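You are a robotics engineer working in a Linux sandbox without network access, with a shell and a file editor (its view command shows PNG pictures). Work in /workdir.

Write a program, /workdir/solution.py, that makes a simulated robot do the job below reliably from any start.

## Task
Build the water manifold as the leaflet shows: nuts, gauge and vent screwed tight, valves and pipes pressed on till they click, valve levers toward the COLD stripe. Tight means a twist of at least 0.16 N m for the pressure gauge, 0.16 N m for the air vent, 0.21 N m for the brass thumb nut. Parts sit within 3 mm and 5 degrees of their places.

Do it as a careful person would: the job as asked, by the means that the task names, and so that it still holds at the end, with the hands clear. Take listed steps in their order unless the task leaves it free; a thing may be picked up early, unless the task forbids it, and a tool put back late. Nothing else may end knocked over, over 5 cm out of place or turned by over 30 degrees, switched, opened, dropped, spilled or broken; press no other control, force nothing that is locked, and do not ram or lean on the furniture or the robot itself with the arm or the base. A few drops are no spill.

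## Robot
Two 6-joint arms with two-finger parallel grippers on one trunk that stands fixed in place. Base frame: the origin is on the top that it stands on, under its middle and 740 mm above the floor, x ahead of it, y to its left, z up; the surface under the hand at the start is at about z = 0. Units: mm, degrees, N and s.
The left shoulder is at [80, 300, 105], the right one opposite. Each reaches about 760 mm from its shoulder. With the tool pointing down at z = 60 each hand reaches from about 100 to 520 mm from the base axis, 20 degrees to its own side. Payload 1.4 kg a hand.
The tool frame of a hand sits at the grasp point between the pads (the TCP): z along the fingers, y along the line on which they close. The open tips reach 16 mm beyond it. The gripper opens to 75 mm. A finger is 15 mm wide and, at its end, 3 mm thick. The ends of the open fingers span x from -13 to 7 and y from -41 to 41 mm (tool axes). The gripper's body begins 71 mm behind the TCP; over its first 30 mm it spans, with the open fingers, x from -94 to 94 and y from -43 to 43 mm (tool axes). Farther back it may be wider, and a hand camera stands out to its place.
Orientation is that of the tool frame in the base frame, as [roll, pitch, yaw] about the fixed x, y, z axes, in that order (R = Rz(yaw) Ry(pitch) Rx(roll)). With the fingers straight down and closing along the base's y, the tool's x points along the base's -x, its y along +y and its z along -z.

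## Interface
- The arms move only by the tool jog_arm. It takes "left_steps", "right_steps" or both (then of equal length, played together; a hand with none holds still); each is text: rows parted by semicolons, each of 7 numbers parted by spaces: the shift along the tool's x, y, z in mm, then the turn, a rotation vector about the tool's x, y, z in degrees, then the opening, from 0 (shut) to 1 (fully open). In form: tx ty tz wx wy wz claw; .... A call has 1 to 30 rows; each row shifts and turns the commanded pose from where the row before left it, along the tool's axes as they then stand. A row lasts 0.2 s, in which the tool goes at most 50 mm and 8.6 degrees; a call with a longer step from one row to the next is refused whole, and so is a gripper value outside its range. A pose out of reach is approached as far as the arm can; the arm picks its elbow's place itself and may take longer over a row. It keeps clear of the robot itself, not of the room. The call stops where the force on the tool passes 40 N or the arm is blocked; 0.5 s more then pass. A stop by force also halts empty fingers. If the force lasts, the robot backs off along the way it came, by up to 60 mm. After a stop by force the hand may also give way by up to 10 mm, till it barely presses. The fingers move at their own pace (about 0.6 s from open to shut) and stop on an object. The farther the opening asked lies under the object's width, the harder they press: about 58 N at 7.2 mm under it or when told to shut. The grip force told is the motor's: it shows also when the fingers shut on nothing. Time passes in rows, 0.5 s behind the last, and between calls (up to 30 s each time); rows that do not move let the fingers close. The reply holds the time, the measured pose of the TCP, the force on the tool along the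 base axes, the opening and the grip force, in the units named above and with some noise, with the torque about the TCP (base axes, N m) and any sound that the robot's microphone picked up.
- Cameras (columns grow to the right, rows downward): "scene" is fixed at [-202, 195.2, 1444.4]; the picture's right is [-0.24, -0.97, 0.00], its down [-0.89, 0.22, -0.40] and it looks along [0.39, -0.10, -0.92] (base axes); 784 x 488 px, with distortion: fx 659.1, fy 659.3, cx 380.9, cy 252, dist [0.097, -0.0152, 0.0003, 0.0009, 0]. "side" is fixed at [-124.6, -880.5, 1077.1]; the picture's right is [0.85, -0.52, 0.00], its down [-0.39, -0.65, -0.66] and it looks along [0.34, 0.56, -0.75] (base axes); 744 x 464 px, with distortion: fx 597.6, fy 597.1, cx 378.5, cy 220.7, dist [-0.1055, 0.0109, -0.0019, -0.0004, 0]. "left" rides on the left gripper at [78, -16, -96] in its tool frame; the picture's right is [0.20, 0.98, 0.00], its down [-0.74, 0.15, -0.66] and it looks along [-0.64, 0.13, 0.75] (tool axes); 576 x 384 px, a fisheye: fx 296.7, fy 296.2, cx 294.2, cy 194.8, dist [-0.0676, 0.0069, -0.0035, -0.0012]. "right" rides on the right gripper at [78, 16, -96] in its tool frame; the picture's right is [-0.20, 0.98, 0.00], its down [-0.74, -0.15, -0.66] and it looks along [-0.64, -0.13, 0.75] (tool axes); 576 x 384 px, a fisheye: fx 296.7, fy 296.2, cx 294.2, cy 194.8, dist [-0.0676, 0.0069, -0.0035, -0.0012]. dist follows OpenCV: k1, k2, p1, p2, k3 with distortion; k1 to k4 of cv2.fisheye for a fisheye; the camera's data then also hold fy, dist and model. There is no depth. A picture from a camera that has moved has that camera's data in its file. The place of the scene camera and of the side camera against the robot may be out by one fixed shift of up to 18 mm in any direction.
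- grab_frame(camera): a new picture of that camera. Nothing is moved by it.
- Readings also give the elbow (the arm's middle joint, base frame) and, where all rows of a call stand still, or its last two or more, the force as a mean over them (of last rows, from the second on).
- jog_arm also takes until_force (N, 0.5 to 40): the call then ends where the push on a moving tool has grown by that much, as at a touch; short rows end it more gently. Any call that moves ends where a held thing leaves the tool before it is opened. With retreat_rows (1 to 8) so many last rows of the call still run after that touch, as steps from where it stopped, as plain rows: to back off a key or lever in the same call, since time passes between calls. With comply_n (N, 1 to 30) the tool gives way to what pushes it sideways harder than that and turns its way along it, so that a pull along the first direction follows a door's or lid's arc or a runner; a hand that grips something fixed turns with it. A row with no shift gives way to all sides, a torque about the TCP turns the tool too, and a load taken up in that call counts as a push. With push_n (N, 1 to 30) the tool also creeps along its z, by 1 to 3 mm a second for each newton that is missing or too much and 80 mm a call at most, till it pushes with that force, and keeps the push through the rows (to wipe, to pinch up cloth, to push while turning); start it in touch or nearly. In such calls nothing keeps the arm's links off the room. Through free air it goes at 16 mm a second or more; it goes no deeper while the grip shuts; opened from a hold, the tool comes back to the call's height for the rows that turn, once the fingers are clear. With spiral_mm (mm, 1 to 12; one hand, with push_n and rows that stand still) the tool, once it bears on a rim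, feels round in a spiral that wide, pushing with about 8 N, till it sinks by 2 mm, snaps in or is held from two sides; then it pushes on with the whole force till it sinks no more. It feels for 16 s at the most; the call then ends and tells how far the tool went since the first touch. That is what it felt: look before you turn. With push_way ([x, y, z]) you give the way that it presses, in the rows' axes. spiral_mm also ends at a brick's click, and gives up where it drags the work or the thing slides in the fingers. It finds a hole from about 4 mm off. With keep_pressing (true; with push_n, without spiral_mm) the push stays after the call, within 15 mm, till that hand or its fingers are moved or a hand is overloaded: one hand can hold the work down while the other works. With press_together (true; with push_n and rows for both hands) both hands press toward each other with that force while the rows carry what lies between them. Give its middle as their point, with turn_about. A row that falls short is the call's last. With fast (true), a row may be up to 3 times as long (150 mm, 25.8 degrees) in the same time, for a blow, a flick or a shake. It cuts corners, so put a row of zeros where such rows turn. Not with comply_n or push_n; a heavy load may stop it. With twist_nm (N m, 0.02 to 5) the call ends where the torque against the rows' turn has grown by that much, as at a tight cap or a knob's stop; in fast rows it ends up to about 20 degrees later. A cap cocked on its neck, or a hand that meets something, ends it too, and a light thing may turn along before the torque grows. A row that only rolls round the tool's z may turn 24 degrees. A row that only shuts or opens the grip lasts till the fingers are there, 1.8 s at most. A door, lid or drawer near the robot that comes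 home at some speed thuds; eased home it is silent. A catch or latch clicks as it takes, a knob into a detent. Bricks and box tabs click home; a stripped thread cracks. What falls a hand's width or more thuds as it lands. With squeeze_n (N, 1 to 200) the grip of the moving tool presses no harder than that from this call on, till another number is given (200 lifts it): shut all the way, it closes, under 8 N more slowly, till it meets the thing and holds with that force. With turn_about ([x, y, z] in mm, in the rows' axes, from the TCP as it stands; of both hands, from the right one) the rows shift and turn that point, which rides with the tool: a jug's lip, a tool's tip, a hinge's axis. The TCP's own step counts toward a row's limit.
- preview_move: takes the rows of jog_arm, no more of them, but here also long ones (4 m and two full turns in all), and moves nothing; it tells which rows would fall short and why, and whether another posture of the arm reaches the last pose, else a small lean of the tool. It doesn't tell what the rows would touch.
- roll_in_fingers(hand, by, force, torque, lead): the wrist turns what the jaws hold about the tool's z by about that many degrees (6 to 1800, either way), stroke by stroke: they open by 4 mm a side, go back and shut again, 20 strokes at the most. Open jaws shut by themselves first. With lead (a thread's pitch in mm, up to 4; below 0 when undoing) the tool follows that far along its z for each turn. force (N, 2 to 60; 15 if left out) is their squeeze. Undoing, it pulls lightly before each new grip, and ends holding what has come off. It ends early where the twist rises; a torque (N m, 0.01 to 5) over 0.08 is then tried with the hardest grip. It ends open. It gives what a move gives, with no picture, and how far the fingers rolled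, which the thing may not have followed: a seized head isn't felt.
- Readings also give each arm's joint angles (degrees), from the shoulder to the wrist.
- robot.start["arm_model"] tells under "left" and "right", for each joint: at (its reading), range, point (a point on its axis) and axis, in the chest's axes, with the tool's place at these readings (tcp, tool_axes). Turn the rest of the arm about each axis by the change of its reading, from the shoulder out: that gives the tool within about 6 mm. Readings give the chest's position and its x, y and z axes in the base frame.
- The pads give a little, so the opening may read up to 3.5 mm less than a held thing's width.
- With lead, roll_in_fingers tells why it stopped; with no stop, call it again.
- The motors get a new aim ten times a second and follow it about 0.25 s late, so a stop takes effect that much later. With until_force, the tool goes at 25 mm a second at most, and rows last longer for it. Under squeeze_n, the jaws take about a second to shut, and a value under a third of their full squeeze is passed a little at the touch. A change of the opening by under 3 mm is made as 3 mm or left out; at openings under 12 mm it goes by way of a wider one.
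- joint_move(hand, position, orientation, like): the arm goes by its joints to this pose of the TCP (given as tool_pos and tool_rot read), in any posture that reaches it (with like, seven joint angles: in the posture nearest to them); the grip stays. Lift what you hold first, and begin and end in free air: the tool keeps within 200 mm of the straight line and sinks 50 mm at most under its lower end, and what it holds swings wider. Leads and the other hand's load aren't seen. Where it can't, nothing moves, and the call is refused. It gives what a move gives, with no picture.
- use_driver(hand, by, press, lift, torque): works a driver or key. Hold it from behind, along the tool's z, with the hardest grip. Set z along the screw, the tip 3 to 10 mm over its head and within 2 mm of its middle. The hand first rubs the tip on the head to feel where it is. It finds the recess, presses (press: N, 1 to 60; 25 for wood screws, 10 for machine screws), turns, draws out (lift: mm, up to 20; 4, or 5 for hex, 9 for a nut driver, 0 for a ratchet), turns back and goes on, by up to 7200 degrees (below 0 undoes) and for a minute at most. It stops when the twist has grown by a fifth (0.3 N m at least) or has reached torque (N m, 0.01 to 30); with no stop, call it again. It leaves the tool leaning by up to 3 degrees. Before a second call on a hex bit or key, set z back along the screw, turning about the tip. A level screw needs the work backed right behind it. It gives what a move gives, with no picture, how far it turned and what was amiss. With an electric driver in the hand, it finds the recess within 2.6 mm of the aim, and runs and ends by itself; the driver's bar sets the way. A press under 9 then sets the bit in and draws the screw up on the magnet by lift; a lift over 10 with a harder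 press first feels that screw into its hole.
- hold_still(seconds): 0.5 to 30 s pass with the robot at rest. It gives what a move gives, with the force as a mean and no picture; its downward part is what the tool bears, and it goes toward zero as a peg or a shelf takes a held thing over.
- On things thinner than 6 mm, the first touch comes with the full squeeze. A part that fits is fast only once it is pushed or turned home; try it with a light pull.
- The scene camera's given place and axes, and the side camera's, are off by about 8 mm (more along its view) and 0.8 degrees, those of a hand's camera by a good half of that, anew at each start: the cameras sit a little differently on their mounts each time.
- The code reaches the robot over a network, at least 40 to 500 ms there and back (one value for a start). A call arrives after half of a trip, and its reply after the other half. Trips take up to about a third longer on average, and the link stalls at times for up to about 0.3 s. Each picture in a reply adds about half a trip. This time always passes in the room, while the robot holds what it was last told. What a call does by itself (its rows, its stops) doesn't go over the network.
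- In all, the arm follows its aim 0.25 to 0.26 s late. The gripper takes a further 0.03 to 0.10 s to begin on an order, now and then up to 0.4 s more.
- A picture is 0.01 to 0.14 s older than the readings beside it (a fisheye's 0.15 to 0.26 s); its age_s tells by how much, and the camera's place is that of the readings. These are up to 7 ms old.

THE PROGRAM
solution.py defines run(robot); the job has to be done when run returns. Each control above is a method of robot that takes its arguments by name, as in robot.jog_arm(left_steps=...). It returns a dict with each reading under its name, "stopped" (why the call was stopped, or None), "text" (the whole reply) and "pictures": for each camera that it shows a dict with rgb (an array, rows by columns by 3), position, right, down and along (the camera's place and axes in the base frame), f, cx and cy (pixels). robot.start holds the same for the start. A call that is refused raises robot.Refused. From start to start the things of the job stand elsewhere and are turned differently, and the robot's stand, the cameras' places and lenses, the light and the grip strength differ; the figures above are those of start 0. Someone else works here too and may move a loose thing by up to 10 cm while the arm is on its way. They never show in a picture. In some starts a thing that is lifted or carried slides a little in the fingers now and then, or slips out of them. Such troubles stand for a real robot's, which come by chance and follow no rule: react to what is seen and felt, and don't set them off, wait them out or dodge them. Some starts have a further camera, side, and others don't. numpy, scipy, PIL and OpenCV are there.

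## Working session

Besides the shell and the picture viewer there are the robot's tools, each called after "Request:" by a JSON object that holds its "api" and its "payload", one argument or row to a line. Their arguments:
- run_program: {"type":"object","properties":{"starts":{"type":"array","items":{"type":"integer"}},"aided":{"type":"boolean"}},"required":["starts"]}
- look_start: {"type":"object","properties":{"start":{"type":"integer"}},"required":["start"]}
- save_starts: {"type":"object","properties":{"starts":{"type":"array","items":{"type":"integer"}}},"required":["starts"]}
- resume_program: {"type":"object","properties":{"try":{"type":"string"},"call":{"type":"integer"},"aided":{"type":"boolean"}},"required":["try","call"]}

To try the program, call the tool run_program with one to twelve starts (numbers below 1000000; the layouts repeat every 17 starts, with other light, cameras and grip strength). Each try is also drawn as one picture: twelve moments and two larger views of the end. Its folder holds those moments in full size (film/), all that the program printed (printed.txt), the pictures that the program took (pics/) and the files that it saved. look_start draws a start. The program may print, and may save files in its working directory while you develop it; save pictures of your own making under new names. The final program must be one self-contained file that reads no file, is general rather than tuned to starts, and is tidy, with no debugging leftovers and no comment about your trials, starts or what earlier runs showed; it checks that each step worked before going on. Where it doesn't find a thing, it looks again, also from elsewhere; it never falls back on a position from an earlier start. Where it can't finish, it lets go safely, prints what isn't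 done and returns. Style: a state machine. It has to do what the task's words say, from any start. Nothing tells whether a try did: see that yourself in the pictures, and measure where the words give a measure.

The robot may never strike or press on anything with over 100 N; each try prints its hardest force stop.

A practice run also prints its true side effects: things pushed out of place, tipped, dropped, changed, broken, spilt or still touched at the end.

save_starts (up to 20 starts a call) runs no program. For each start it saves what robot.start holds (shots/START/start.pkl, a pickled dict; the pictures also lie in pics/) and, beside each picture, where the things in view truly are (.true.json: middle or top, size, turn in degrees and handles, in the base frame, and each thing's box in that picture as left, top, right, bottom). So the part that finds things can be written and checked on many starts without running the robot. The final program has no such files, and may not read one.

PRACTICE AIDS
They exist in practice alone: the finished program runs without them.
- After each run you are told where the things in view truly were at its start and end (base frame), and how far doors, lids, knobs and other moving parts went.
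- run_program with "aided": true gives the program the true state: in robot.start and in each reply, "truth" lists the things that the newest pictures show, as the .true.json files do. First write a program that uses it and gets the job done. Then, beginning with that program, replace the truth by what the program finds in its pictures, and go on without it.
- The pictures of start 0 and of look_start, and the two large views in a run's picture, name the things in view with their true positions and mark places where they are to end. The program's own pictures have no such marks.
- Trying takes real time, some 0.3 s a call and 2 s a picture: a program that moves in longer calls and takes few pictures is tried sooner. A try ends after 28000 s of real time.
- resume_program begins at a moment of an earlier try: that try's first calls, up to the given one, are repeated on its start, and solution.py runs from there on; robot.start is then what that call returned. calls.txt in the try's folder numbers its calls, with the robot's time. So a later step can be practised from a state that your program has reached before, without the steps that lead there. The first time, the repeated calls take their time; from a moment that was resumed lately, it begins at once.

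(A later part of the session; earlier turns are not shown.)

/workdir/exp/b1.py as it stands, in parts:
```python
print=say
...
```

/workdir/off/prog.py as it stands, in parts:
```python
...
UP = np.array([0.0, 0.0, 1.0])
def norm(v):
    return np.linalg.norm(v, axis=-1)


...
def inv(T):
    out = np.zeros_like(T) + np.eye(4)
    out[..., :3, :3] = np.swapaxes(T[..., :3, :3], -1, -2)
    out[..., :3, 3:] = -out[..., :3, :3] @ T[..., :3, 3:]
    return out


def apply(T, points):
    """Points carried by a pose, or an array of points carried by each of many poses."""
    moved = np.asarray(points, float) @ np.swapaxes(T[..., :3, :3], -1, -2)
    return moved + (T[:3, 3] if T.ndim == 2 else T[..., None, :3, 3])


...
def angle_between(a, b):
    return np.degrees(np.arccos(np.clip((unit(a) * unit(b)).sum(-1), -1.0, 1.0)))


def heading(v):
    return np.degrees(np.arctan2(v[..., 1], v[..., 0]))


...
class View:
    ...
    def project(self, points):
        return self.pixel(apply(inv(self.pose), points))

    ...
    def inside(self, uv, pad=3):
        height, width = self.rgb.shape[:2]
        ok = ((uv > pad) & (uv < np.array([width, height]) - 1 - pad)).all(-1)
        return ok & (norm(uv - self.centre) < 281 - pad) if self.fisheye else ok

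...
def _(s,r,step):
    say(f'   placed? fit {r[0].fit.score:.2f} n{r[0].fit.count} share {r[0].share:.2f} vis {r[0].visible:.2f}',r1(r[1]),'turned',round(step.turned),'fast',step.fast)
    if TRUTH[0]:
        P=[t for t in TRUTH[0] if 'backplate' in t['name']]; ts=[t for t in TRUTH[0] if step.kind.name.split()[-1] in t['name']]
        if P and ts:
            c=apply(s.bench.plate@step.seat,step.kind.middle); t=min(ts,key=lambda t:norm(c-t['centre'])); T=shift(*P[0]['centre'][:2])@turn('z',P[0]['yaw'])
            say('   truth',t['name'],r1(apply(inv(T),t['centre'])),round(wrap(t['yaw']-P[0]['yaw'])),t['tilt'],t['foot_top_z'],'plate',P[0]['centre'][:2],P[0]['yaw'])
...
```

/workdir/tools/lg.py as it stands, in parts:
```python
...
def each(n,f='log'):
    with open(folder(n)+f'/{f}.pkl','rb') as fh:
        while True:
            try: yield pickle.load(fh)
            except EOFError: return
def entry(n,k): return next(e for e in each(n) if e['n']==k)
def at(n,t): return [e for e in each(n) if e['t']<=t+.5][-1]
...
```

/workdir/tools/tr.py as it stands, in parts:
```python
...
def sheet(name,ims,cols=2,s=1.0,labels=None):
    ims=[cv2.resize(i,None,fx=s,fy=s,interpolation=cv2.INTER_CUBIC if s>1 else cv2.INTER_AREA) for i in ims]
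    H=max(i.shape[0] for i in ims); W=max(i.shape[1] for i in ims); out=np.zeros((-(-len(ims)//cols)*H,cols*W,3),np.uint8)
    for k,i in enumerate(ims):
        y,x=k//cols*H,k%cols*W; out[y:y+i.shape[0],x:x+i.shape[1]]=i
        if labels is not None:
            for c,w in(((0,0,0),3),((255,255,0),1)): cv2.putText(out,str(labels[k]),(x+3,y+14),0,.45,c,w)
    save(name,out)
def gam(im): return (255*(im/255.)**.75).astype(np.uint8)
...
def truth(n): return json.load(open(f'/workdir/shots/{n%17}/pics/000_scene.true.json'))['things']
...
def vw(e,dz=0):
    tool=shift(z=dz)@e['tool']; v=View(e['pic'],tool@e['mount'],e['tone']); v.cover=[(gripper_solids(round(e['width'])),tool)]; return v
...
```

```bash
cd /workdir && for n in 51 52 53 54 56 58 59 60 61 64 65 66; do echo "== $n"; grep -B1 -h "truth.*manifold bar\|truth clamp" runs/013_start$n/say.txt | grep -v '^--' | sed -e 's/placed? fit//' -e 's/turned 0 fast True//' -e 's/banded manifold//' | awk 'NR%2{a=$0;next}{print $0, "  <<", a}' | cut -c1-175; done
```

```text
== 51
[241]    truth red  bar [7.7, 37.3, 41.0] 0 0 [14.0, 68.0] plate [319.0, 36.0] -92.0   << [241]     0.75 n341 share 0.35 vis 0.70 [-1.5, -0.4, 1.0, 0.2, 0.1, -0.1] 
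[275]    truth blue  bar [7.3, -36.8, 41.0] 0 0 [14.0, 68.0] plate [319.0, 36.0] -92.0   << [275]     0.71 n350 share 0.36 vis 0.70 [-0.4, 0.5, 0.8, -0.1, 0.2, 0.0] 
== 52
[267]    truth red  bar [9.6, 36.8, 41.0] 0 0 [14.0, 68.0] plate [301.0, 95.0] -89.0   << [267]     0.69 n319 share 0.34 vis 0.70 [0.1, -0.2, 1.2, 0.1, 0.2, 0.2] 
[455]    truth blue  bar [10.3, -38.2, 41.0] 0 0 [14.0, 68.0] plate [301.0, 95.0] -89.0   << [455]     0.71 n330 share 0.39 vis 0.70 [-0.1, -0.2, 0.7, 0.0, 0.0, -0.0] 
[491]    truth clamp bar [128.0, -1.2, 48.0] -179 0 [42.0, 54.0] plate [301.0, 95.0] -89.0   << [491]     0.80 n102 share 0.81 vis 1.00 [-0.7, 0.3, -0.8, 0.1, 0.2, 0.3] 
== 53
[187]    truth red  bar [8.0, 37.0, 41.0] 0 0 [14.0, 68.0] plate [325.0, 50.0] -90.0   << [187]     0.70 n353 share 0.33 vis 0.69 [-1.5, -0.5, 0.7, 0.1, -0.0, -0.2] 
[222]    truth blue  bar [8.0, -38.0, 41.0] 0 0 [14.0, 68.0] plate [325.0, 50.0] -90.0   << [222]     0.69 n351 share 0.37 vis 0.69 [-0.3, -0.4, 0.5, -0.0, 0.2, 0.0] 
== 54
[204]    truth red  bar [7.4, 37.1, 41.0] 0 0 [14.0, 68.0] plate [320.0, -328.0] 179.0   << [204]     0.60 n485 share 0.34 vis 0.59 [-0.6, -0.4, 0.6, 0.3, -0.1, 0.1] 
[277]    truth blue  bar [8.7, -37.9, 41.0] 0 0 [14.0, 68.0] plate [320.0, -328.0] 179.0   << [277]     0.61 n436 share 0.29 vis 0.61 [1.0, -0.3, 0.7, -0.6, 0.1, -0.2] 
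[353]    truth clamp bar [128.0, 1.2, 48.0] 1 0 [42.0, 54.0] plate [320.0, -328.0] 179.0   << [353]     0.34 n68 share 0.50 vis 1.00 [0.2, 0.1, 0.5, -0.0, -0.0, 0.2] 
== 56
[260]    truth red  bar [10.4, 38.1, 41.0] 0 0 [14.0, 68.0] plate [380.0, 117.0] -66.0   << [260]     0.75 n366 share 0.33 vis 0.70 [0.2, 0.1, 1.0, -0.1, 0.2, -0.1] 
[294]    truth blue  bar [8.4, -37.7, 41.0] 0 0 [14.0, 68.0] plate [380.0, 117.0] -66.0   << [294]     0.74 n360 share 0.42 vis 0.70 [-1.4, -0.7, 0.2, -0.0, -0.1, 0.0] 
[328]    truth clamp bar [128.0, -0.1, 48.0] 0 0 [42.0, 54.0] plate [380.0, 117.0] -66.0   << [328]     0.50 n83 share 0.60 vis 1.00 [-0.2, -0.1, 0.6, -0.0, -0.0, -0.1] 
[359]    truth clamp bar [-127.6, 1.0, 49.0] 0 5 [42.0, 56.0] plate [380.0, 117.0] -66.0   << [359]     0.72 n109 share 0.80 vis 1.00 [-0.0, 0.4, 0.8, 0.1, -0.1, 0.2] 
== 58
[239]    truth red  bar [9.0, 37.6, 41.0] 0 0 [14.0, 68.0] plate [335.0, -190.0] -177.0   << [239]     0.64 n393 share 0.26 vis 0.56 [-0.1, 0.1, 0.6, 0.5, -0.0, 0.2] 
[280]    truth blue  bar [8.0, -37.5, 41.0] 0 0 [14.0, 68.0] plate [335.0, -190.0] -177.0   << [280]     0.62 n386 share 0.39 vis 0.55 [-0.8, -0.3, 0.3, -0.3, 0.0, 0.2] 
== 59
[243]    truth blue  bar [7.7, -37.3, 41.0] 0 0 [14.0, 68.0] plate [165.0, 30.0] 92.0   << [243]     0.63 n368 share 0.23 vis 0.58 [-0.4, 0.2, 0.6, 0.2, 0.2, -0.2] 
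[274]    truth red  bar [7.3, 36.8, 41.0] 0 0 [14.0, 68.0] plate [165.0, 30.0] 92.0   << [274]     0.58 n371 share 0.19 vis 0.58 [-0.1, -0.6, 0.4, 0.1, 0.1, -0.0] 
[314]    truth clamp bar [127.1, -0.4, 48.0] -180 0 [42.0, 54.0] plate [165.0, 30.0] 92.0   << [314]     0.47 n113 share 0.90 vis 1.00 [0.2, 0.2, 0.4, 0.1, 0.1, 0.3] 
[410]    truth clamp bar [-128.1, 0.5, 49.0] 0 5 [42.0, 56.0] plate [165.0, 30.0] 92.0   << [410]     0.81 n85 share 0.84 vis 1.00 [0.2, -0.2, 0.1, -0.2, 0.1, -0.1] 
== 60
[254]    truth blue  bar [8.3, -37.7, 41.0] 0 0 [14.0, 68.0] plate [275.0, 105.0] 88.0   << [254]     0.74 n329 share 0.36 vis 0.61 [-0.6, -0.3, 0.3, -0.0, -0.0, 0.1] 
[293]    truth red  bar [8.7, 38.3, 41.0] 0 0 [14.0, 68.0] plate [275.0, 105.0] 88.0   << [293]     0.72 n373 share 0.35 vis 0.59 [-0.4, 0.6, 0.1, -0.3, 0.1, -0.0] 
[334]    truth clamp bar [128.1, 0.5, 48.0] -180 0 [42.0, 54.0] plate [275.0, 105.0] 88.0   << [334]     0.52 n105 share 0.92 vis 1.00 [0.7, 0.3, -0.5, 0.1, 0.1, 0.4] 
[414]    truth clamp bar [-128.1, 1.5, 49.0] 179 175 [42.0, 56.0] plate [275.0, 105.0] 88.0   << [414]     0.79 n80 share 0.81 vis 1.00 [-0.6, -0.3, -0.6, -0.3, 0.2, -0.2] 
== 61
[263]    truth blue  bar [7.2, -37.0, 41.0] 0 0 [14.0, 68.0] plate [278.0, 193.0] 111.0   << [263]     0.61 n331 share 0.57 vis 0.59 [-0.9, -0.2, 0.4, -0.3, 0.2, 0.1] 
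== 64
[250]    truth red  bar [8.9, 37.4, 41.0] 0 0 [14.0, 68.0] plate [235.0, 14.0] -52.0   << [250]     0.74 n335 share 0.33 vis 0.65 [0.3, -0.3, 0.9, -0.2, 0.2, 0.1] 
[285]    truth blue  bar [8.9, -37.4, 41.0] 0 0 [14.0, 68.0] plate [235.0, 14.0] -52.0   << [285]     0.71 n334 share 0.38 vis 0.67 [-0.5, -0.7, 0.8, -0.1, 0.0, -0.1] 
== 65
[252]    truth blue  bar [7.7, -37.3, 41.0] 0 0 [14.0, 68.0] plate [298.0, -16.0] 2.0   << [252]     0.65 n417 share 0.25 vis 0.64 [-1.0, -0.1, 0.5, -0.1, 0.1, -0.2] 
[327]    truth red  bar [8.3, 38.2, 41.0] 0 0 [14.0, 68.0] plate [267.0, -16.0] -1.0   << [327]     0.72 n349 share 0.43 vis 0.70 [-0.1, 0.1, 0.8, 0.0, 0.3, 0.1] 
[358]    truth clamp bar [128.0, 0.2, 48.0] 1 0 [42.0, 54.0] plate [267.0, -16.0] -1.0   << [358]     0.85 n63 share 0.76 vis 1.00 [0.4, -0.0, 0.7, -0.0, 0.0, 0.2] 
[388]    truth clamp bar [-128.0, -1.2, 49.0] 0 5 [42.0, 56.0] plate [267.0, -16.0] -1.0   << [388]     0.70 n88 share 0.58 vis 1.00 [-0.0, -0.2, 1.3, -0.2, -0.0, -0.1] 
== 66
[257]    truth red  bar [10.0, 38.0, 41.0] 0 0 [14.0, 68.0] plate [325.0, 50.0] -90.0   << [257]     0.68 n319 share 0.32 vis 0.68 [0.2, -0.1, 0.8, 0.1, 0.1, 0.0] 
[302]    truth blue  bar [8.0, -37.0, 41.0] 0 0 [14.0, 68.0] plate [325.0, 50.0] -90.0   << [302]     0.69 n331 share 0.41 vis 0.69 [-1.2, 0.1, 0.4, 0.0, -0.1, -0.2] 
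[333]    truth clamp bar [128.0, -1.0, 48.0] -180 0 [42.0, 54.0] plate [325.0, 50.0] -90.0   << [333]     0.79 n67 share 0.80 vis 1.00 [0.2, 0.0, -0.3, 0.0, 0.0, -0.0] 
```

```bash
cd /workdir/tools && cat > t33.py <<'E'
from lg import *
ims=[];lab=[]
for run,ts in (('013_start56',(328,359,400,420)),('013_start65',(358,388,470,750)),('013_start60',(334,414,690,697))):
    for t in ts:
        e=at(run,t); v=vw(e); P=e['plate']
        c=min((apply(P,[x,0,48]) for x in (-128,128)),key=lambda c:norm(c-v.eye)); uv=v.project(c[None])[0]; x,y=uv.round().astype(int)
        x=np.clip(x,130,576-130); y=np.clip(y,100,384-100)
        ims.append(gam(v.rgb[y-100:y+100,x-130:x+130])); lab.append(f"{run[-2:]} t{e['t']:.0f} x{apply(inv(P),c)[0]:.0f}")
sheet('a',ims,4,1.6,lab)
E
python t33.py
```

```text
(no output)
```

View /workdir/v/a.png

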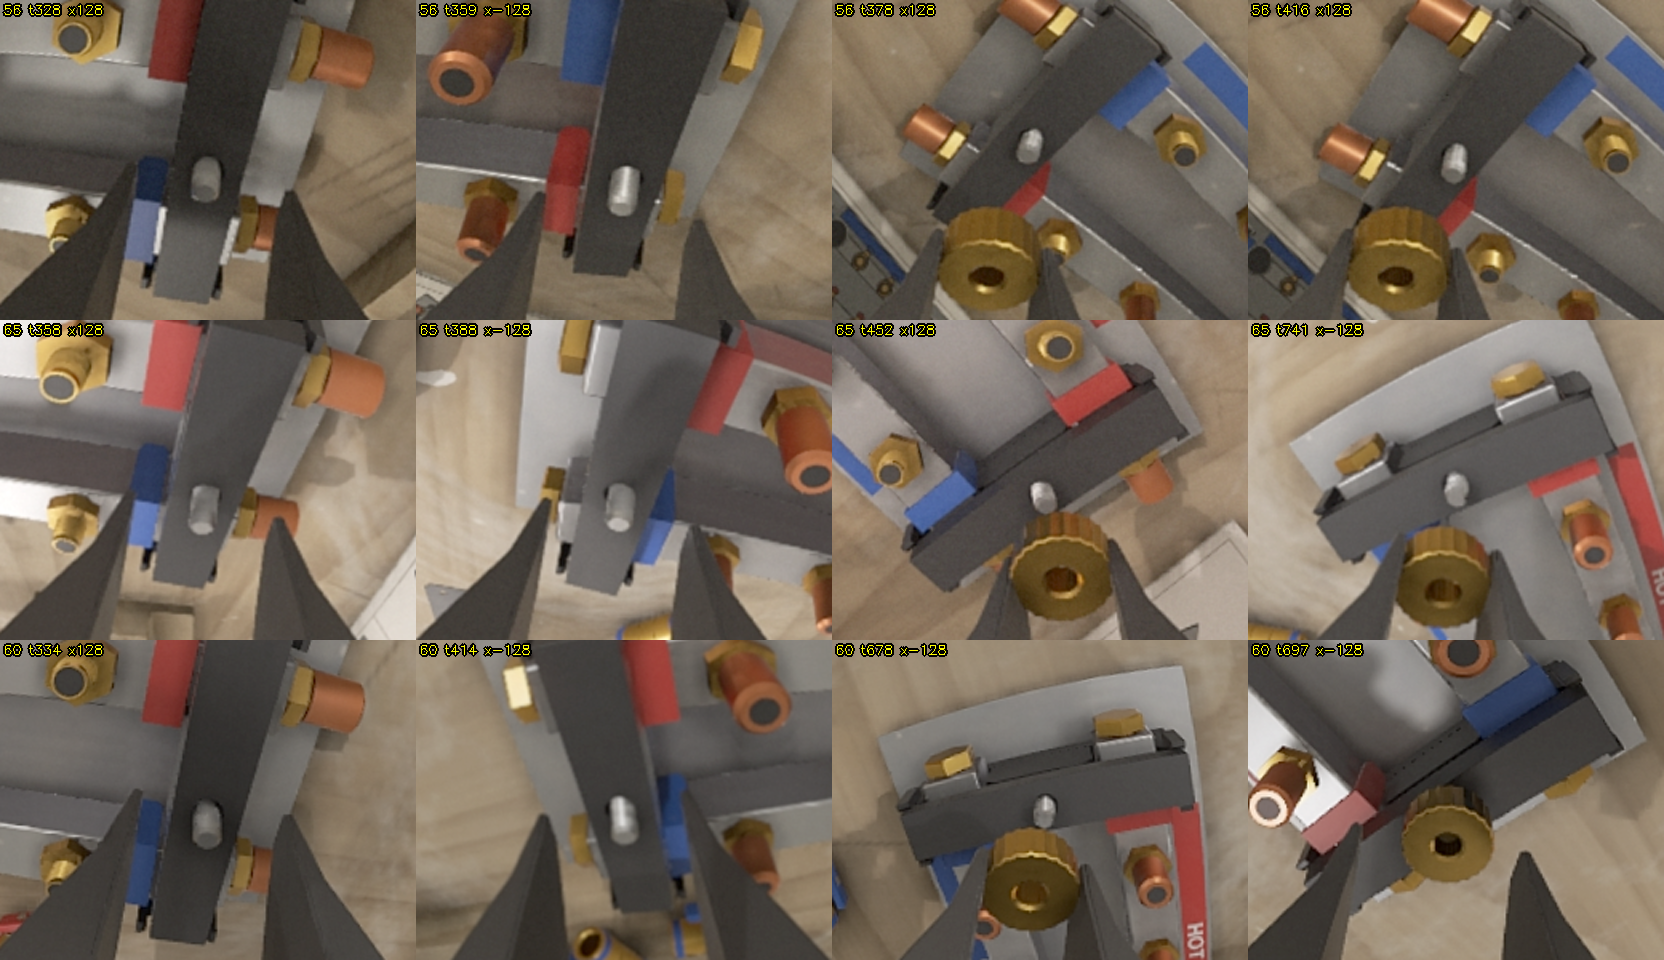

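View /workdir/runs/013_start60/film.png

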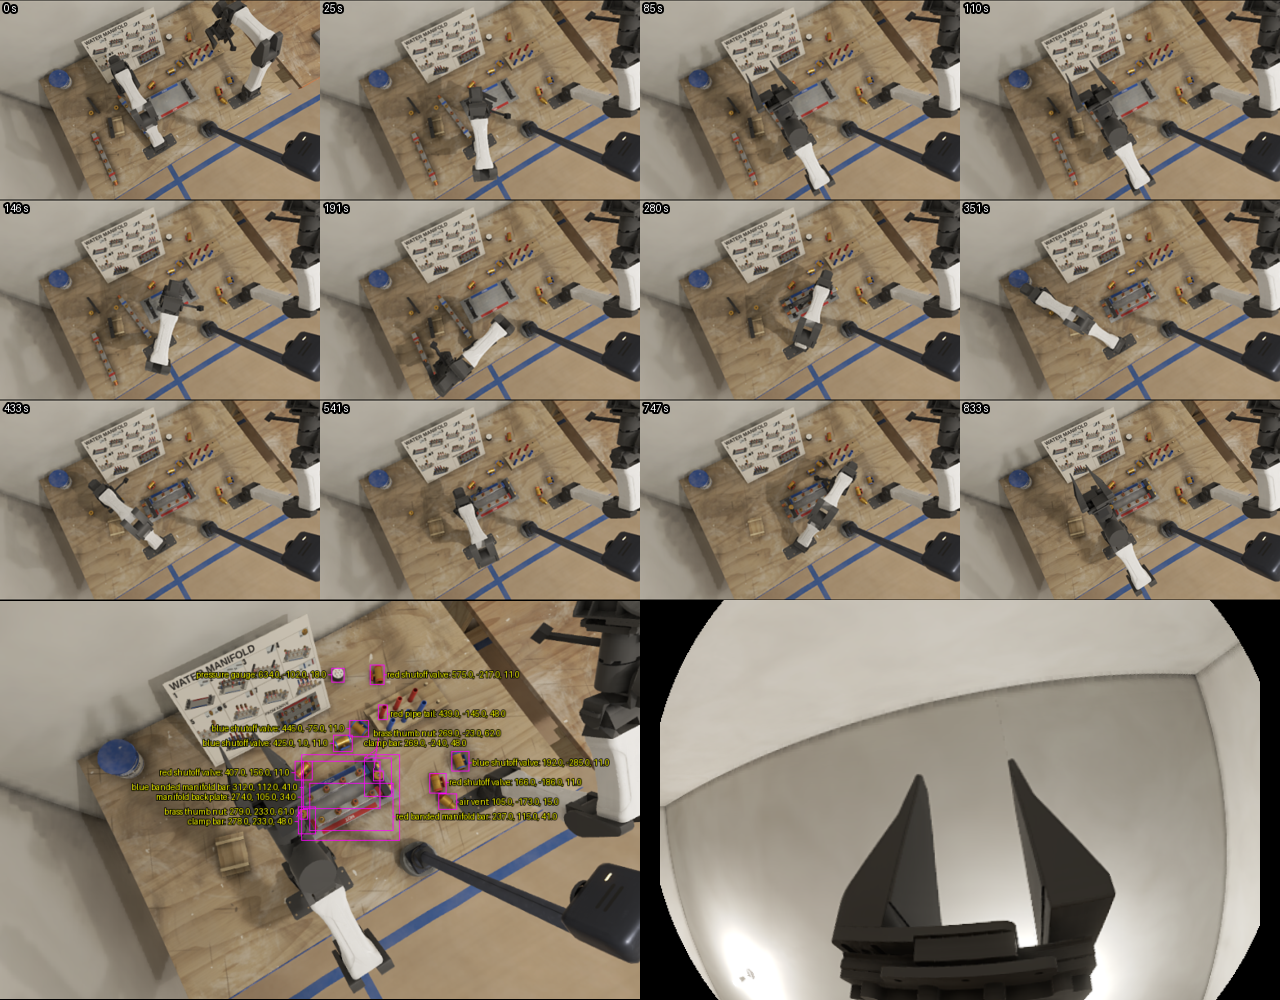

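```bash
cd /workdir && awk -F'[][]' '$2>660' runs/013_start60/say.txt | cut -c1-150 | head -60; tail -5 runs/013_start60/calls.txt | cut -c1-300; cat runs/013_start60/printed.txt | tail -5
```

```text
[672]    #63 took q0.86 [438.3, 563.9, 7.6] width 26.4 F [-1.7, -0.8, -2.5]
[672] CARRY 4:nut 
[672]    #64 feel 0.75 [-0.8, 0.1, -1.4] [-0.1, -0.3, -0.0]
[672] ENTER 4:nut 
[678]    #65 feel 0.74 [0.0, 0.1, -0.0] [-0.1, 0.2, -0.0]
[678]    #65 seat [('assembly', 0.68, 805)] [0.2, 1.0, 0.4, -0.0, -0.1, 0.0]
[685]    peck [-0.5, 0.3, 5.4] tilt 1 F [-0.2, -0.6, 1.6]
[691]    stroke lag 0.6 off [-1.1, -0.3, -2.4] w 26.2 turned 0 M 0.0
[692]    screwed on 205.0 [-1.7, 0.6, 5.3]
[697] CHECK 4:nut 
[697]    #66 seat [('assembly', 0.51, 855)] [-0.2, 1.6, -0.3, 0.0, -0.3, 0.0]
[697]    placed? fit 0.68 n55 share 0.78 vis 1.00 [0.7, 0.5, 0.1, -0.1, 0.0, 0.0] turned 205 fast False
[697]    truth brass thumb nut [-128.1, 0.5, 68.0] 26 0 [61.0, 75.0] plate [274.0, 105.0] 88.0
[697] FASTEN 4:nut 
[697]    strokes left tilt 0 span 205.0
[707]    #67 seat [('assembly', 0.64, 862)] [-0.1, 0.0, -0.0, 0.2, -0.2, 0.1]
[721]    stroke lag 1.0 off [-0.5, 1.0, -2.3] w 27.3 turned 205 M 0.05
[734]    stroke lag 0.8 off [-1.4, 0.0, -3.7] w 26.4 turned 409 M 0.08
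[747]    stroke lag 1.0 off [-1.1, 0.0, -3.4] w 27.3 turned 613 M 0.05
[760]    stroke lag 1.1 off [-0.5, 0.7, -3.8] w 25.7 turned 817 M 0.09
[772]    stroke lag 1.0 off [-0.8, -0.7, -4.1] w 27.5 turned 1021 M 0.03
[785]    stroke lag 0.8 off [-0.4, -0.3, -4.3] w 25.5 turned 1225 M 0.09
[798]    stroke lag 0.6 off [-0.7, -0.6, -3.6] w 27.5 turned 1430 M 0.05
[811]    stroke lag 0.8 off [0.2, 0.6, -4.0] w 25.5 turned 1634 M 0.09
[818]    wring 0.46 gave 0.8 left 0.29 M 0.11
[819]    wring 0.46 gave 0.7 left 0.32 M 0.07
[820]    wring 0.46 gave 0.8 left 0.29 M 0.13
[821]    wring 0.46 gave 0.8 left 0.28 M 0.05
[822]    wring 0.46 gave 0.6 left 0.35 M 0.08
[823]    wring 0.46 gave 0.6 left 0.35 M 0.07
[824]    wring 0.46 gave 0.5 left 0.33 M 0.1
[828] FINISH 4:nut 
[833] Not done: the vent of panel 5 is not fitted.
[833] Not done: the gauge of panel 5 is not fitted.
[833] Not done: the red valve of panel 6 is not fitted.
[833] Not done: the red valve of panel 6 is not fitted.
[833] Not done: the red valve of panel 6 is not fitted.
[833] Not done: the blue valve of panel 7 is not fitted.
[833] Not done: the blue valve of panel 7 is not fitted.
[833] Not done: the blue valve of panel 7 is not fitted.
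[833] Not done: the red pipe of panel 8 is not fitted.
[833] Not done: the red pipe of panel 8 is not fitted.
[833] Not done: the red pipe of panel 8 is not fitted.
[833] Not done: the blue pipe of panel 8 is not fitted.
[833] Not done: the blue pipe of panel 8 is not fitted.
[833] Not done: the blue pipe of panel 8 is not fitted.
[833] END cpu 65 MB 205 pics 67
329 823.7 s jog_arm
330 824.8 s jog_arm
331 826.4 s jog_arm
332 828.2 s jog_arm
333 832.6 s jog_arm
```

```bash
cd /workdir/tools && cat > t34.py <<'E'
from lg import *
ims=[];lab=[]
for run in ('013_start59','013_start60','013_start61'):
    best=[]
    for e in each(run):
        ts=[t for t in e['truth'] or [] if 'clamp' in t['name'] and 60<t['tilt']<120]
        if ts:
            v=vw(e); c=np.array(ts[0]['centre'],float); uv=v.project(c[None])[0]
            if v.inside(uv,40): best.append((norm(c-v.eye),e['n'],uv,ts[0],[ (r.round(0).tolist(),heading(T[:3,2]).round(),heading(T[:3,1]).round()) for k,T,q,h in e['loose'] if k=='clamp' for r in [T[:3,3]] if norm(r-c)<30]))
    best.sort(key=lambda b:b[0]); print(run,best[0][3],[b[4] for b in best[:3]])
    for d,n,uv,t,_ in best[:4]:
        e=entry(run,n); v=vw(e); x,y=uv.round().astype(int); x=np.clip(x,160,576-160); y=np.clip(y,120,384-120)
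        ims.append(gam(v.rgb[y-120:y+120,x-160:x+160])); lab.append(f"{run[-2:]} #{n} eye {(v.eye-t['centre']).round().astype(int).tolist()}")
    while len(ims)%4: ims.append(ims[-1]*0); lab.append('')
    for t2 in truth(int(run[-2:])):
        if norm(np.subtract(t2['centre'],t['centre']))<150: print('   ',t2['name'],np.subtract(t2['centre'],t['centre']),t2['yaw'])
sheet('a',ims,4,1.2,lab)
E
python t34.py; grep -h -A12 "PICK [23]:clamp" ../runs/013_start59/say.txt ../runs/013_start60/say.txt | grep "PICK\|route\|stop at\|took\|INSP\|##" | cut -c1-140
```

```text
013_start59 {'name': 'clamp bar', 'centre': [450.0, 411.0, 29.0], 'size': [22.0, 122.0, 12.0], 'yaw': -170.0, 'tilt': 90, 'foot_top_z': [18.0, 41.0]} [[], [([457.0, 413.0, 12.0], np.float64(175.0), np.float64(-95.0))], [([457.0, 413.0, 12.0], np.float64(175.0), np.float64(-95.0))]]
    blue banded manifold bar [ -52. -105.   16.] 0.0
    clamp bar [-54.  87.  -5.] -92.0
    clamp bar [0. 0. 0.] 176.0
    brass thumb nut [30. -6. -4.] -69.0
013_start60 {'name': 'clamp bar', 'centre': [475.0, 529.0, 26.0], 'size': [22.0, 122.0, 12.0], 'yaw': -144.0, 'tilt': 90, 'foot_top_z': [14.0, 37.0]} [[], [([475.0, 526.0, 12.0], np.float64(99.0), np.float64(-171.0))], [([481.0, 525.0, 0.0], np.float64(-45.0), np.float64(-171.0))]]
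    clamp bar [0. 0. 0.] 90.0
    brass thumb nut [-36.  33.  -4.] 39.0
    brass thumb nut [ -82. -112.   -4.] -86.0
013_start61 {'name': 'clamp bar', 'centre': [208.0, 704.0, 15.0], 'size': [22.0, 122.0, 12.0], 'yaw': -103.0, 'tilt': 88, 'foot_top_z': [0.0, 31.0]} [[([204.0, 705.0, 17.0], np.float64(8.0), np.float64(98.0))], [([203.0, 706.0, 16.0], np.float64(8.0), np.float64(98.0))], [([203.0, 705.0, 16.0], np.float64(8.0), np.float64(98.0))]]
    clamp bar [0. 0. 0.] -103.0
    brass thumb nut [28. 26. -8.] 124.0
[274] PICK 3:clamp ([397.4, 501.0, 7.1], 0.71)
[274]    route left grip 4 tilt 0 finish 1 onward 1
[286]    #43 took q0.71 [396.6, 500.3, 7.2] width 21.1 F [-0.8, 0.3, -1.5]
[314] PICK 2:clamp ([451.0, 413.5, 11.6], 0.88)
[314]    route left grip 57 tilt 0 finish 999 onward 84
[328]    #47 took q0.88 [450.7, 413.0, 11.6] width 11.2 F [-1.1, 0.2, -2.1]
[328]    stop at [390.0, -50.0, 8.0]
[341] INSPECT 2:clamp ([388.9, -48.6, 5.8], 0.0)
[349] PICK 2:clamp ([386.0, -58.3, 13.1], 0.65)
[349]    route right grip 52 tilt 9 finish 999 onward 82
[356] PICK 2:clamp ([382.2, -59.6, 20.5], 0.84)
[356]    route left grip 4 tilt 57 finish 3 onward 3
[376]   ## Setback the fingers did not get hold of the clamp 
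[376] Setback in state PICK: the fingers did not get hold of the clamp
[376] INSPECT 2:clamp ([382.2, -59.6, 20.5], 0.0)
[384] PICK 2:clamp ([383.3, -73.9, 6.2], 0.87)
[384]    route right grip 4 tilt 0 finish 0 onward 0
[398]    #54 took q0.87 [383.7, -74.3, 6.5] width 21.0 F [-0.8, -0.2, -1.8]
[293] PICK 3:clamp ([295.2, 488.4, 8.7], 0.59)
[293] INSPECT 3:clamp ([295.2, 488.4, 8.7], 0.59)
[299]   ## Setback the clamp is not made out 
[299] Setback in state INSPECT: the clamp is not made out
[299] PICK 3:clamp ([294.7, 496.6, 22.5], 0.64)
[299]    route left grip 4 tilt 1 finish 0 onward 0
[310]    #42 took q0.80 [295.0, 495.9, 22.6] width 21.1 F [-0.2, 0.6, -2.2]
[341] PICK 2:clamp ([474.4, 532.2, 12.3], 0.55)
[341]    route left grip 53 tilt 15 finish 999 onward 83
[355]    #47 took q0.71 [475.5, 530.0, 12.2] width 11.2 F [-2.7, -1.9, -1.3]
[355]    stop at [300.0, -270.0, 8.0]
[372] INSPECT 2:clamp ([294.6, -271.0, 5.8], 0.0)
[382] PICK 2:clamp ([296.1, -271.5, 7.6], 0.8)
[382]    route right grip 4 tilt 0 finish 1 onward 1
[390] PICK 2:clamp ([297.9, -273.3, 6.0], 0.87)
[390]    route right grip 5 tilt 10 finish 1 onward 1
[400]    #52 took q0.93 [297.1, -274.3, 5.9] width 21.1 F [0.1, -0.4, -2.2]
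```

View /workdir/v/a.png

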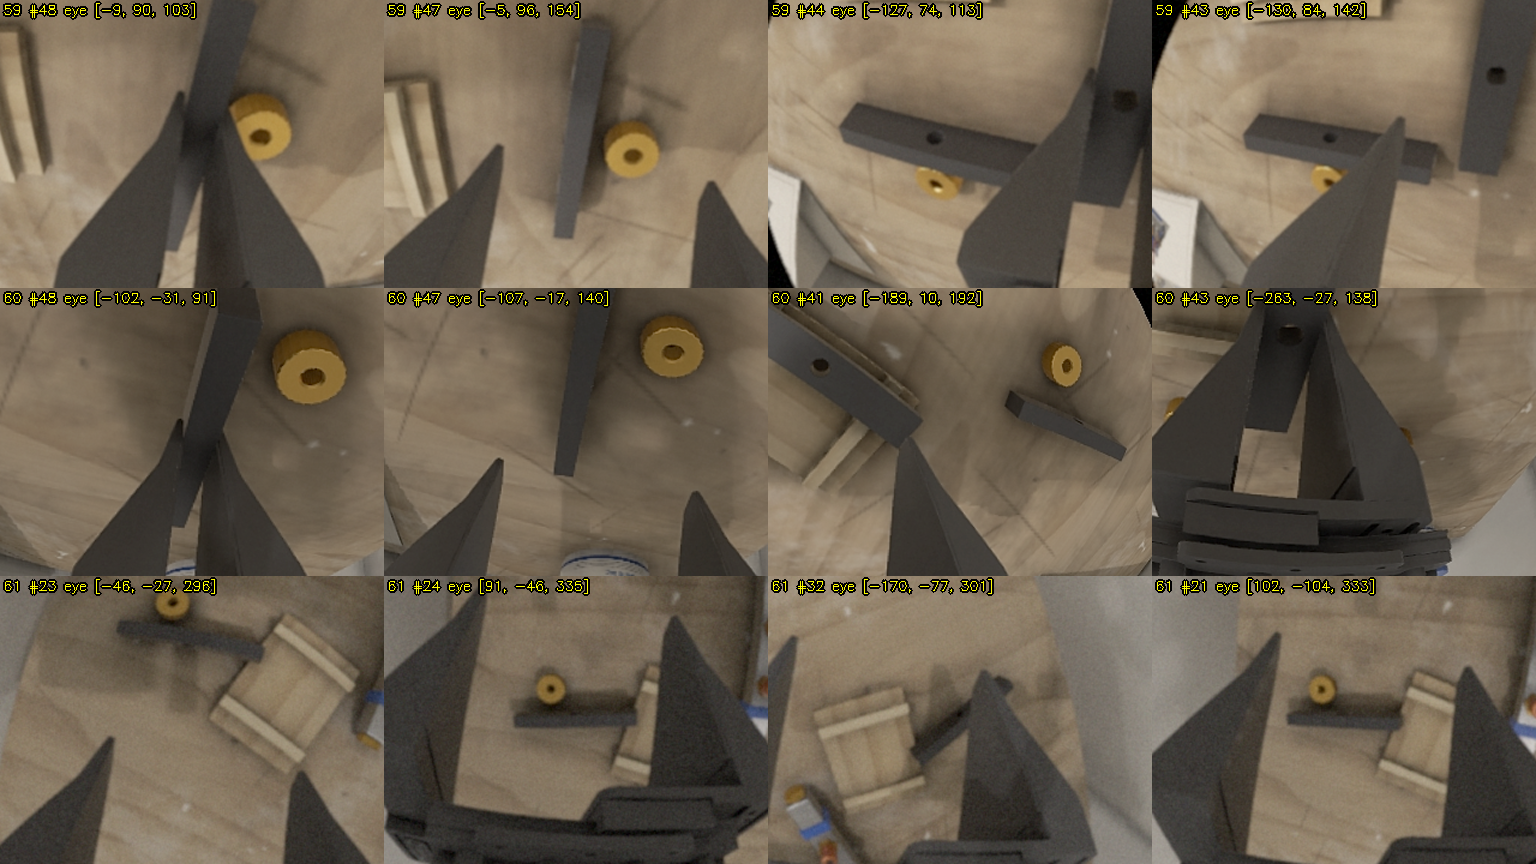

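```bash
cd /workdir/tools && python - <<'E'
from lg import *
for run in ('013_start59','013_start60'):
    E=[e for e in each(run) if e['hold'] and e['hold'][0]=='clamp' and e['n'] in (48,49)]
    a,b=E; t=[t for t in b['truth'] if 'clamp' in t['name'] and norm(np.subtract(t['centre'],b['tool'][:3,3]))<60][0]
    z=(b['tool']@b['hold'][1])[:3,2]; print(run,'my tilt',angle_between(z,UP),'truth',t['tilt'])
    if (t['tilt']>90)!=(z[2]<0): z=-z
    print('  true top heading at pick',heading(a['tool'][:3,:3]@b['tool'][:3,:3].T@z))
E
```

```text
013_start59 my tilt 43.595558715443886 truth 41
  true top heading at pick 174.53568074632582
013_start60 my tilt 44.335593054221135 truth 136
  true top heading at pick -80.68587235243739
```

```bash
cd /workdir && grep -v "feel\|CARRY\|SEARCH\|stock" runs/013_start64/say.txt | awk -F'[][]' '$2>290' | cut -c1-150 | grep -v "took\|stop at\|ENTER\|CHECK\|Not done"; grep -h -B3 -A12 -i "thumb\|pipe" runs/01[12]_start*/say.txt 2>/dev/null | grep -i "thumb\|snap\|exert\|press" | head -50 | cut -c1-200
```

```text
[315] PICK 9:red valve ([131.1, -565.0, 11.0], 0.45)
[315]    route right grip 117 tilt 35 finish 91 onward 23
[352] PICK 9:red valve ([363.1, 151.7, 28.0], 0.45)
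[352]    route left grip 3 tilt 0 finish 1 onward 1
[370]    #49 seat [('assembly', 0.66, 1054), ('red bar', 0.62, 469)] [0.3, -0.4, 0.8, -0.1, 0.2, 0.2]
[377]    peck [-0.2, -1.1, 11.8] tilt 1 F [2.8, -2.4, 7.0]
[380]    ! ['press', 'bear_down', 'exert'] heard: snap
[380]    exert 22 tool [245.3, 58.0, 94.9] F [-1.9, 1.8, 20.7]
[381]    exert 0 tool [244.6, 56.6, 97.5] F [-0.2, 0.2, 0.0]
[381]    pressed True [-0.4, -0.0, 1.1]
[385]    #50 seat [('assembly', 0.62, 1163), ('red bar', 0.58, 534)] [0.4, -0.4, 0.8, -0.1, -0.0, 0.0]
[385]    placed? fit 0.64 n93 share 0.54 vis 1.00 [0.3, -0.5, 0.6, 0.0, -0.0, 3.2] turned 0 fast True
[385]    truth red shutoff valve [-26.6, 30.9, 76.0] 4 0 [48.0, 104.0] plate [235.0, 14.0] -52.0
[385] PICK 8:red valve ([458.8, -99.5, 11.2], 0.56)
[385]    route right grip 61 tilt 0 finish 999 onward 44
[414] PICK 8:red valve ([176.6, -173.8, 11.0], 0.45)
[414]    route right grip 117 tilt 35 finish 87 onward 23
[418] PICK 8:red valve ([175.5, -172.9, 13.2], 0.77)
[418]    route right grip 93 tilt 0 finish 999 onward 44
[450] PICK 8:red valve ([129.5, -563.3, 11.0], 0.45)
[450]    route right grip 117 tilt 35 finish 87 onward 23
[489] PICK 8:red valve ([362.9, 151.9, 28.0], 0.45)
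[489]    route left grip 3 tilt 0 finish 1 onward 1
[508]    #63 seat [('assembly', 0.67, 858), ('red bar', 0.68, 341)] [0.3, -0.7, 1.1, -0.0, 0.3, 0.1]
[515]    peck [0.2, -0.5, 11.8] tilt 0 F [0.6, 0.1, 5.1]
[518]    exert 22 tool [209.7, 101.5, 96.4] F [0.0, 1.1, 21.4]
[519]    ! ['press', 'bear_down', 'exert'] heard: snap
[519]    exert 29 tool [208.9, 102.3, 90.4] F [-0.2, -0.3, 25.5]
[520]    exert 0 tool [208.9, 100.1, 96.3] F [-1.2, 1.9, -1.0]
[520]    pressed True [-0.8, -0.1, 0.8]
[525]    #64 seat [('assembly', 0.59, 910), ('red bar', 0.56, 400)] [0.4, -0.0, 1.0, -0.1, 0.2, 0.1]
[525]    placed? fit 0.69 n103 share 0.54 vis 1.00 [0.4, -0.6, 1.3, 0.3, 0.1, -0.3] turned 0 fast True
[525]    truth red shutoff valve [-83.6, 31.1, 76.0] 0 0 [48.0, 104.0] plate [235.0, 14.0] -52.0
[525] PICK 12:blue valve ([213.2, -456.4, 11.3], 0.77)
[525]    route right grip 117 tilt 35 finish 87 onward 23
[563] PICK 12:blue valve ([364.7, 152.4, 28.0], 0.45)
[563]    route left grip 3 tilt 0 finish 1 onward 1
[583]    #70 seat [('assembly', 0.69, 1233), ('blue bar', 0.62, 406)] [0.4, -0.2, -0.3, 0.2, 0.1, -0.0]
[589]    peck [-0.6, -0.8, 12.6] tilt 1 F [2.9, -2.5, 7.0]
[592]    ! ['press', 'bear_down', 'exert'] heard: snap
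[592]    exert 22 tool [184.9, 12.5, 93.3] F [-0.9, -0.2, 21.8]
[593]    exert 0 tool [184.6, 10.0, 96.4] F [-0.9, 1.1, 1.1]
[593]    pressed True [-0.3, 0.0, 1.9]
[598]    #71 seat [('assembly', 0.65, 1417), ('blue bar', 0.53, 495)] [-0.0, -0.7, 0.1, 0.1, 0.2, -0.0]
[598]    placed? fit 0.52 n98 share 0.41 vis 1.00 [0.0, -0.2, 0.4, -0.2, -0.1, -0.5] turned 0 fast True
[598]    truth blue shutoff valve [-28.1, -44.1, 76.0] 0 0 [48.0, 104.0] plate [235.0, 14.0] -52.0
[598] PICK 11:blue valve ([277.9, -220.5, 11.2], 0.73)
[598]    route right grip 122 tilt 0 finish 999 onward 45
[630] PICK 11:blue valve ([176.7, -173.7, 11.0], 0.45)
[630]    route right grip 117 tilt 35 finish 86 onward 23
[657] PICK 11:blue valve ([363.5, 152.0, 28.0], 0.45)
[657]    route left grip 3 tilt 0 finish 1 onward 1
[676]    #80 seat [('assembly', 0.7, 1180), ('blue bar', 0.64, 310)] [0.2, -0.7, 0.3, 0.3, 0.3, 0.0]
[683]    peck [-0.2, -0.8, 12.3] tilt 1 F [3.0, -1.4, 7.4]
[686]    exert 22 tool [150.7, 56.7, 95.7] F [-1.5, 0.4, 21.4]
[688]    ! ['press', 'bear_down', 'exert'] heard: snap
[688]    exert 29 tool [150.5, 57.2, 91.0] F [-0.5, 0.8, 26.5]
[689]    exert 0 tool [150.0, 54.6, 97.3] F [-0.3, 4.1, -1.8]
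[689]    pressed True [-0.6, 0.3, 2.0]
[693]    #81 seat [('assembly', 0.63, 1355), ('blue bar', 0.53, 376)] [0.1, -0.7, -0.1, 0.3, 0.2, -0.1]
[693]    placed? fit 0.55 n94 share 0.42 vis 1.00 [-0.2, -0.5, 1.7, 0.1, -0.1, 1.3] turned 0 fast True
[693]    truth blue shutoff valve [-84.3, -44.5, 76.0] 1 0 [48.0, 104.0] plate [235.0, 14.0] -52.0
[693] PICK 15:red pipe ([396.0, -228.4, 39.9], 0.53)
[693]    route right grip 8 tilt 20 finish 3 onward 3
[715]    #84 seat [('assembly', 0.54, 483), ('red valve', 0.63, 72)] [0.6, 0.5, -0.5, 0.1, -0.1, 1.0]
[717]    #86 seat [('assembly', 0.53, 462), ('red valve', 0.59, 71)] [0.6, 0.1, -0.2, 0.1, -0.0, 0.4]
[724]    peck [0.9, 2.3, 9.5] tilt 27 F [-0.5, -1.0, -0.8]
[727]    exert 22 tool [244.2, 48.2, 123.6] F [0.6, 1.5, 25.4]
[728]    exert 29 tool [243.5, 47.6, 122.1] F [0.4, -2.1, 27.6]
[730]    exert 36 tool [243.7, 47.2, 121.2] F [0.9, 1.4, 37.1]
[732]    exert 0 tool [244.6, 52.6, 131.1] F [-1.5, -1.5, 3.6]
[732]    pressed False [-0.7, 0.3, 6.3]
[736]    #87 seat [('assembly', 0.51, 567), ('red valve', 0.54, 80)] [-0.2, -0.2, -0.3, 0.1, -0.1, 2.5]
[736]    placed? fit 0.93 n68 share 0.87 vis 1.00 [-0.6, 0.6, 0.2, -0.3, -0.1, -0.5] turned 0 fast False
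[736]    truth red pipe tail [-28.1, 37.2, 124.0] 40 0 [84.0, 165.0] plate [235.0, 14.0] -52.0
[736] FASTEN 15:red pipe 
[738]    #88 seat [('assembly', 0.54, 159), ('red valve', 0.31, 32)] [0.5, 0.4, -0.0, 0.0, 0.0, -0.1]
[745]    ! ['thumb', 'bear_down', 'exert'] heard: snap
[745]    exert 26 tool [245.2, 47.0, 174.1] F [1.6, 1.1, 25.6]
[746]    exert 0 tool [247.0, 53.5, 181.9] F [0.4, -0.6, 1.2]
[750]    thumbed True
[751]    #89 seat [('assembly', 0.57, 458), ('red valve', 0.47, 62)] [-0.0, -0.3, 0.0, 0.1, 0.1, 1.0]
[751]    placed? fit 0.88 n41 share 0.88 vis 1.00 [-0.2, -0.0, -1.2, 0.0, -0.0, -0.3] turned 0 fast True
[751]    truth red pipe tail [-27.3, 36.5, 123.0] 40 0 [83.0, 163.0] plate [235.0, 14.0] -52.0
[751] PICK 14:red pipe ([409.2, -282.1, 37.0], 0.55)
[751]    route right grip 8 tilt 20 finish 4 onward 4
[768]    #92 seat [('assembly', 0.64, 407), ('red valve', 0.59, 62)] [0.3, 0.1, -0.2, 0.2, 0.1, -0.5]
[772]    peck [-0.5, 0.7, 7.5] tilt 19 F [1.2, 6.0, 2.0]
[775]    exert 22 tool [212.4, 97.6, 122.4] F [-0.1, -2.2, 14.7]
[776]    exert 0 tool [213.1, 100.1, 126.6] F [1.1, 2.3, -2.4]
[776]    pressed False [1.3, -0.2, -9.1]
[780]    #93 seat [('assembly', 0.59, 613), ('red valve', 0.55, 79)] [0.2, -0.5, 0.3, 0.1, 0.2, 0.1]
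[780]    placed? fit 0.84 n65 share 0.88 vis 1.00 [-0.5, 0.9, -0.5, -0.4, -0.1, -0.8] turned 0 fast False
[780]    truth red pipe tail [-27.3, 36.5, 123.0] 40 0 [83.0, 163.0] plate [235.0, 14.0] -52.0
[780] FASTEN 14:red pipe 
[783]    #94 seat [('assembly', 0.62, 124), ('red valve', 0.26, 32)] [0.5, 0.4, -0.2, 0.1, 0.2, -0.4]
[789]    exert 26 tool [208.0, 88.8, 174.8] F [0.6, 0.2, 25.4]
[791]    ! ['thumb', 'bear_down', 'exert'] heard: snap
[791]    exert 34 tool [208.7, 90.5, 171.0] F [0.2, 1.7, 32.1]
[793]    exert 0 tool [209.7, 96.7, 182.4] F [1.2, 1.2, 0.2]
[796]    thumbed True
[797]    #95 seat [('assembly', 0.58, 402), ('red valve', 0.44, 58)] [0.3, 0.1, -0.1, 0.2, 0.2, 0.0]
[797]    placed? fit 0.79 n54 share 0.87 vis 1.00 [-0.4, 0.2, -1.4, -0.1, -0.0, 0.4] turned 0 fast True
[797]    truth red pipe tail [-27.3, 36.5, 123.0] 40 0 [83.0, 163.0] plate [235.0, 14.0] -52.0
[797] PICK 18:blue pipe ([352.5, -236.9, 36.3], 0.49)
[797]    route right grip 7 tilt 10 finish 2 onward 2
[809] FINISH 18:blue pipe 
[826] END cpu 81 MB 201 pics 97
[558]  truth brass thumb nut [-127.1    0.6   63. ] -109.0 0 [56.0, 70.0]
[657]  truth pressure gauge [ 84.4 -38.1  68. ] -39.0 0 [51.0, 86.0]
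[376]   press 4 [-1.3  1.  -1.5  0.2  0.5  0.2] [0.8 0.1 0. ] [-3.   1.  -3.8] ['stops so far: 2, the hardest at 40 N']
[377]   press 8 [-4.5  1.6 -8.4  0.4  1.5  0.3] [-1.9  0.  -0.7] [ 1.9 -1.6 -0.7] ['stops so far: 2, the hardest at 40 N']
[379]   press 12 [ -6.1   2.  -15.3   0.5   2.4   0.3] [-2.1  0.8 -0.7] [ 3.5 -2.9  0.4] ['stops so far: 2, the hardest at 40 N']
[380]   press 17 [ -4.6   2.2 -18.5   0.7   2.5   0.5] [-1.8  0.3  2.7] [ 2.9 -1.1 -3.2] ['stops so far: 2, the hardest at 40 N']
[381]   press 22 [ -4.5   2.1 -18.9   0.7   2.7   0.5] [-2.1  1.4  8.1] [ 0.6 -0.4 -9.3] ['stops so far: 2, the hardest at 40 N']
[383]   press 28 [ -4.4   2.1 -19.7   0.8   2.7   0.5] [-0.3  0.8 14.7] [  1.4  -0.2 -14.5] ['stops so far: 2, the hardest at 40 N']
[384]   press 34 [ -4.3   2.1 -20.1   0.8   2.8   0.3] [-2.9  1.1 18.8] [  0.4  -0.  -20.7] ['stops so far: 2, the hardest at 40 N']
[306]   press 22 [-0.8  0.8  0.2  0.4  0.7  0.1] [ 0.7  1.  23.2] [ -3.3   3.4 -26. ] ['heard: snap']
[433]   press 17 [-1.8 -0.5 -3.8 -0.1  0.9 -0.1] [ 1.1  2.8 15.8] [ -3.6  -7.2 -19.1] []
[434]   press 22 [-3.3 -0.5 -5.7 -0.2  1.3 -0.1] [-1.4 -2.7 17.2] [ -2.5  -6.1 -22.6] ['heard: snap']
[476]   press 4 [-2.4 -1.  -5.8 -0.5  0.9 -0.1] [ 0.4 -1.7 -0.9] [-0.1  1.2  0.4] []
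[477]   press 8 [ -5.6  -1.3 -12.7  -0.6   2.2  -0.1] [ 0.4 -2.4 -0.1] [-0.   2.1 -0.1] []
[478]   press 12 [ -5.7  -1.5 -18.   -0.7   2.9  -0.1] [-0.2  0.1  3. ] [-0.9 -0.8 -3.4] []
[480]   press 17 [ -5.7  -1.4 -18.4  -0.7   2.9  -0.2] [1.7 2.6 9.7] [-0.5  0.1 -7.7] []
[481]   press 22 [ -5.7  -1.8 -18.9  -0.8   3.   -0.2] [-0.4  0.  13.1] [ -0.7  -0.7 -12.9] []
[482]   press 28 [ -5.8  -1.8 -19.4  -0.8   3.1  -0.2] [ 0.8  0.2 18.7] [ -0.9  -1.4 -19.1] []
[483]   press 34 [ -5.9  -1.6 -20.3  -0.8   3.2  -0.1] [-1.2 -0.4 23.8] [ -0.7  -1.3 -24.6] []
[588]   press 28 [ 0.2 -0.5  0.4 -0.  -0.1 -0.2] [-1.2 -0.4 26.1] [ -2.3   1.9 -28.5] ['heard: snap']
[634]   press 4 [-0.3 -0.4 -1.3 -0.   0.1 -0. ] [-0.1 -0.3  2.3] [-1.2 -0.7 -2.8] []
[636]   press 8 [-0.7 -0.4 -1.8 -0.   0.2 -0. ] [-1.1 -1.   6.7] [-0.8 -0.3 -6.3] []
[637]   press 12 [-1.1 -1.1 -2.2 -0.2  0.2 -0.1] [ 2.   3.5 13.2] [ 1.   1.7 -8.7] []
[638]   press 17 [-2.4 -0.8 -3.3 -0.1  0.8 -0. ] [-1.  -3.6 13.3] [ -2.4  -3.2 -16.8] []
[639]   press 22 [-2.8 -0.9 -4.1 -0.1  1.  -0.2] [-0.9 -1.6 18.1] [ -3.   -4.  -22.1] []
[640]   press 28 [-5.7 -1.1 -8.6 -0.1  1.9 -0.2] [-0.9 -1.6 21.2] [ -2.1  -3.2 -25.8] []
[642]   press 34 [ -5.8  -1.2 -11.7  -0.1   2.1  -0.2] [ 1.6  2.3 29.6] [ -0.8  -0.7 -28.9] ['heard: snap']
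```

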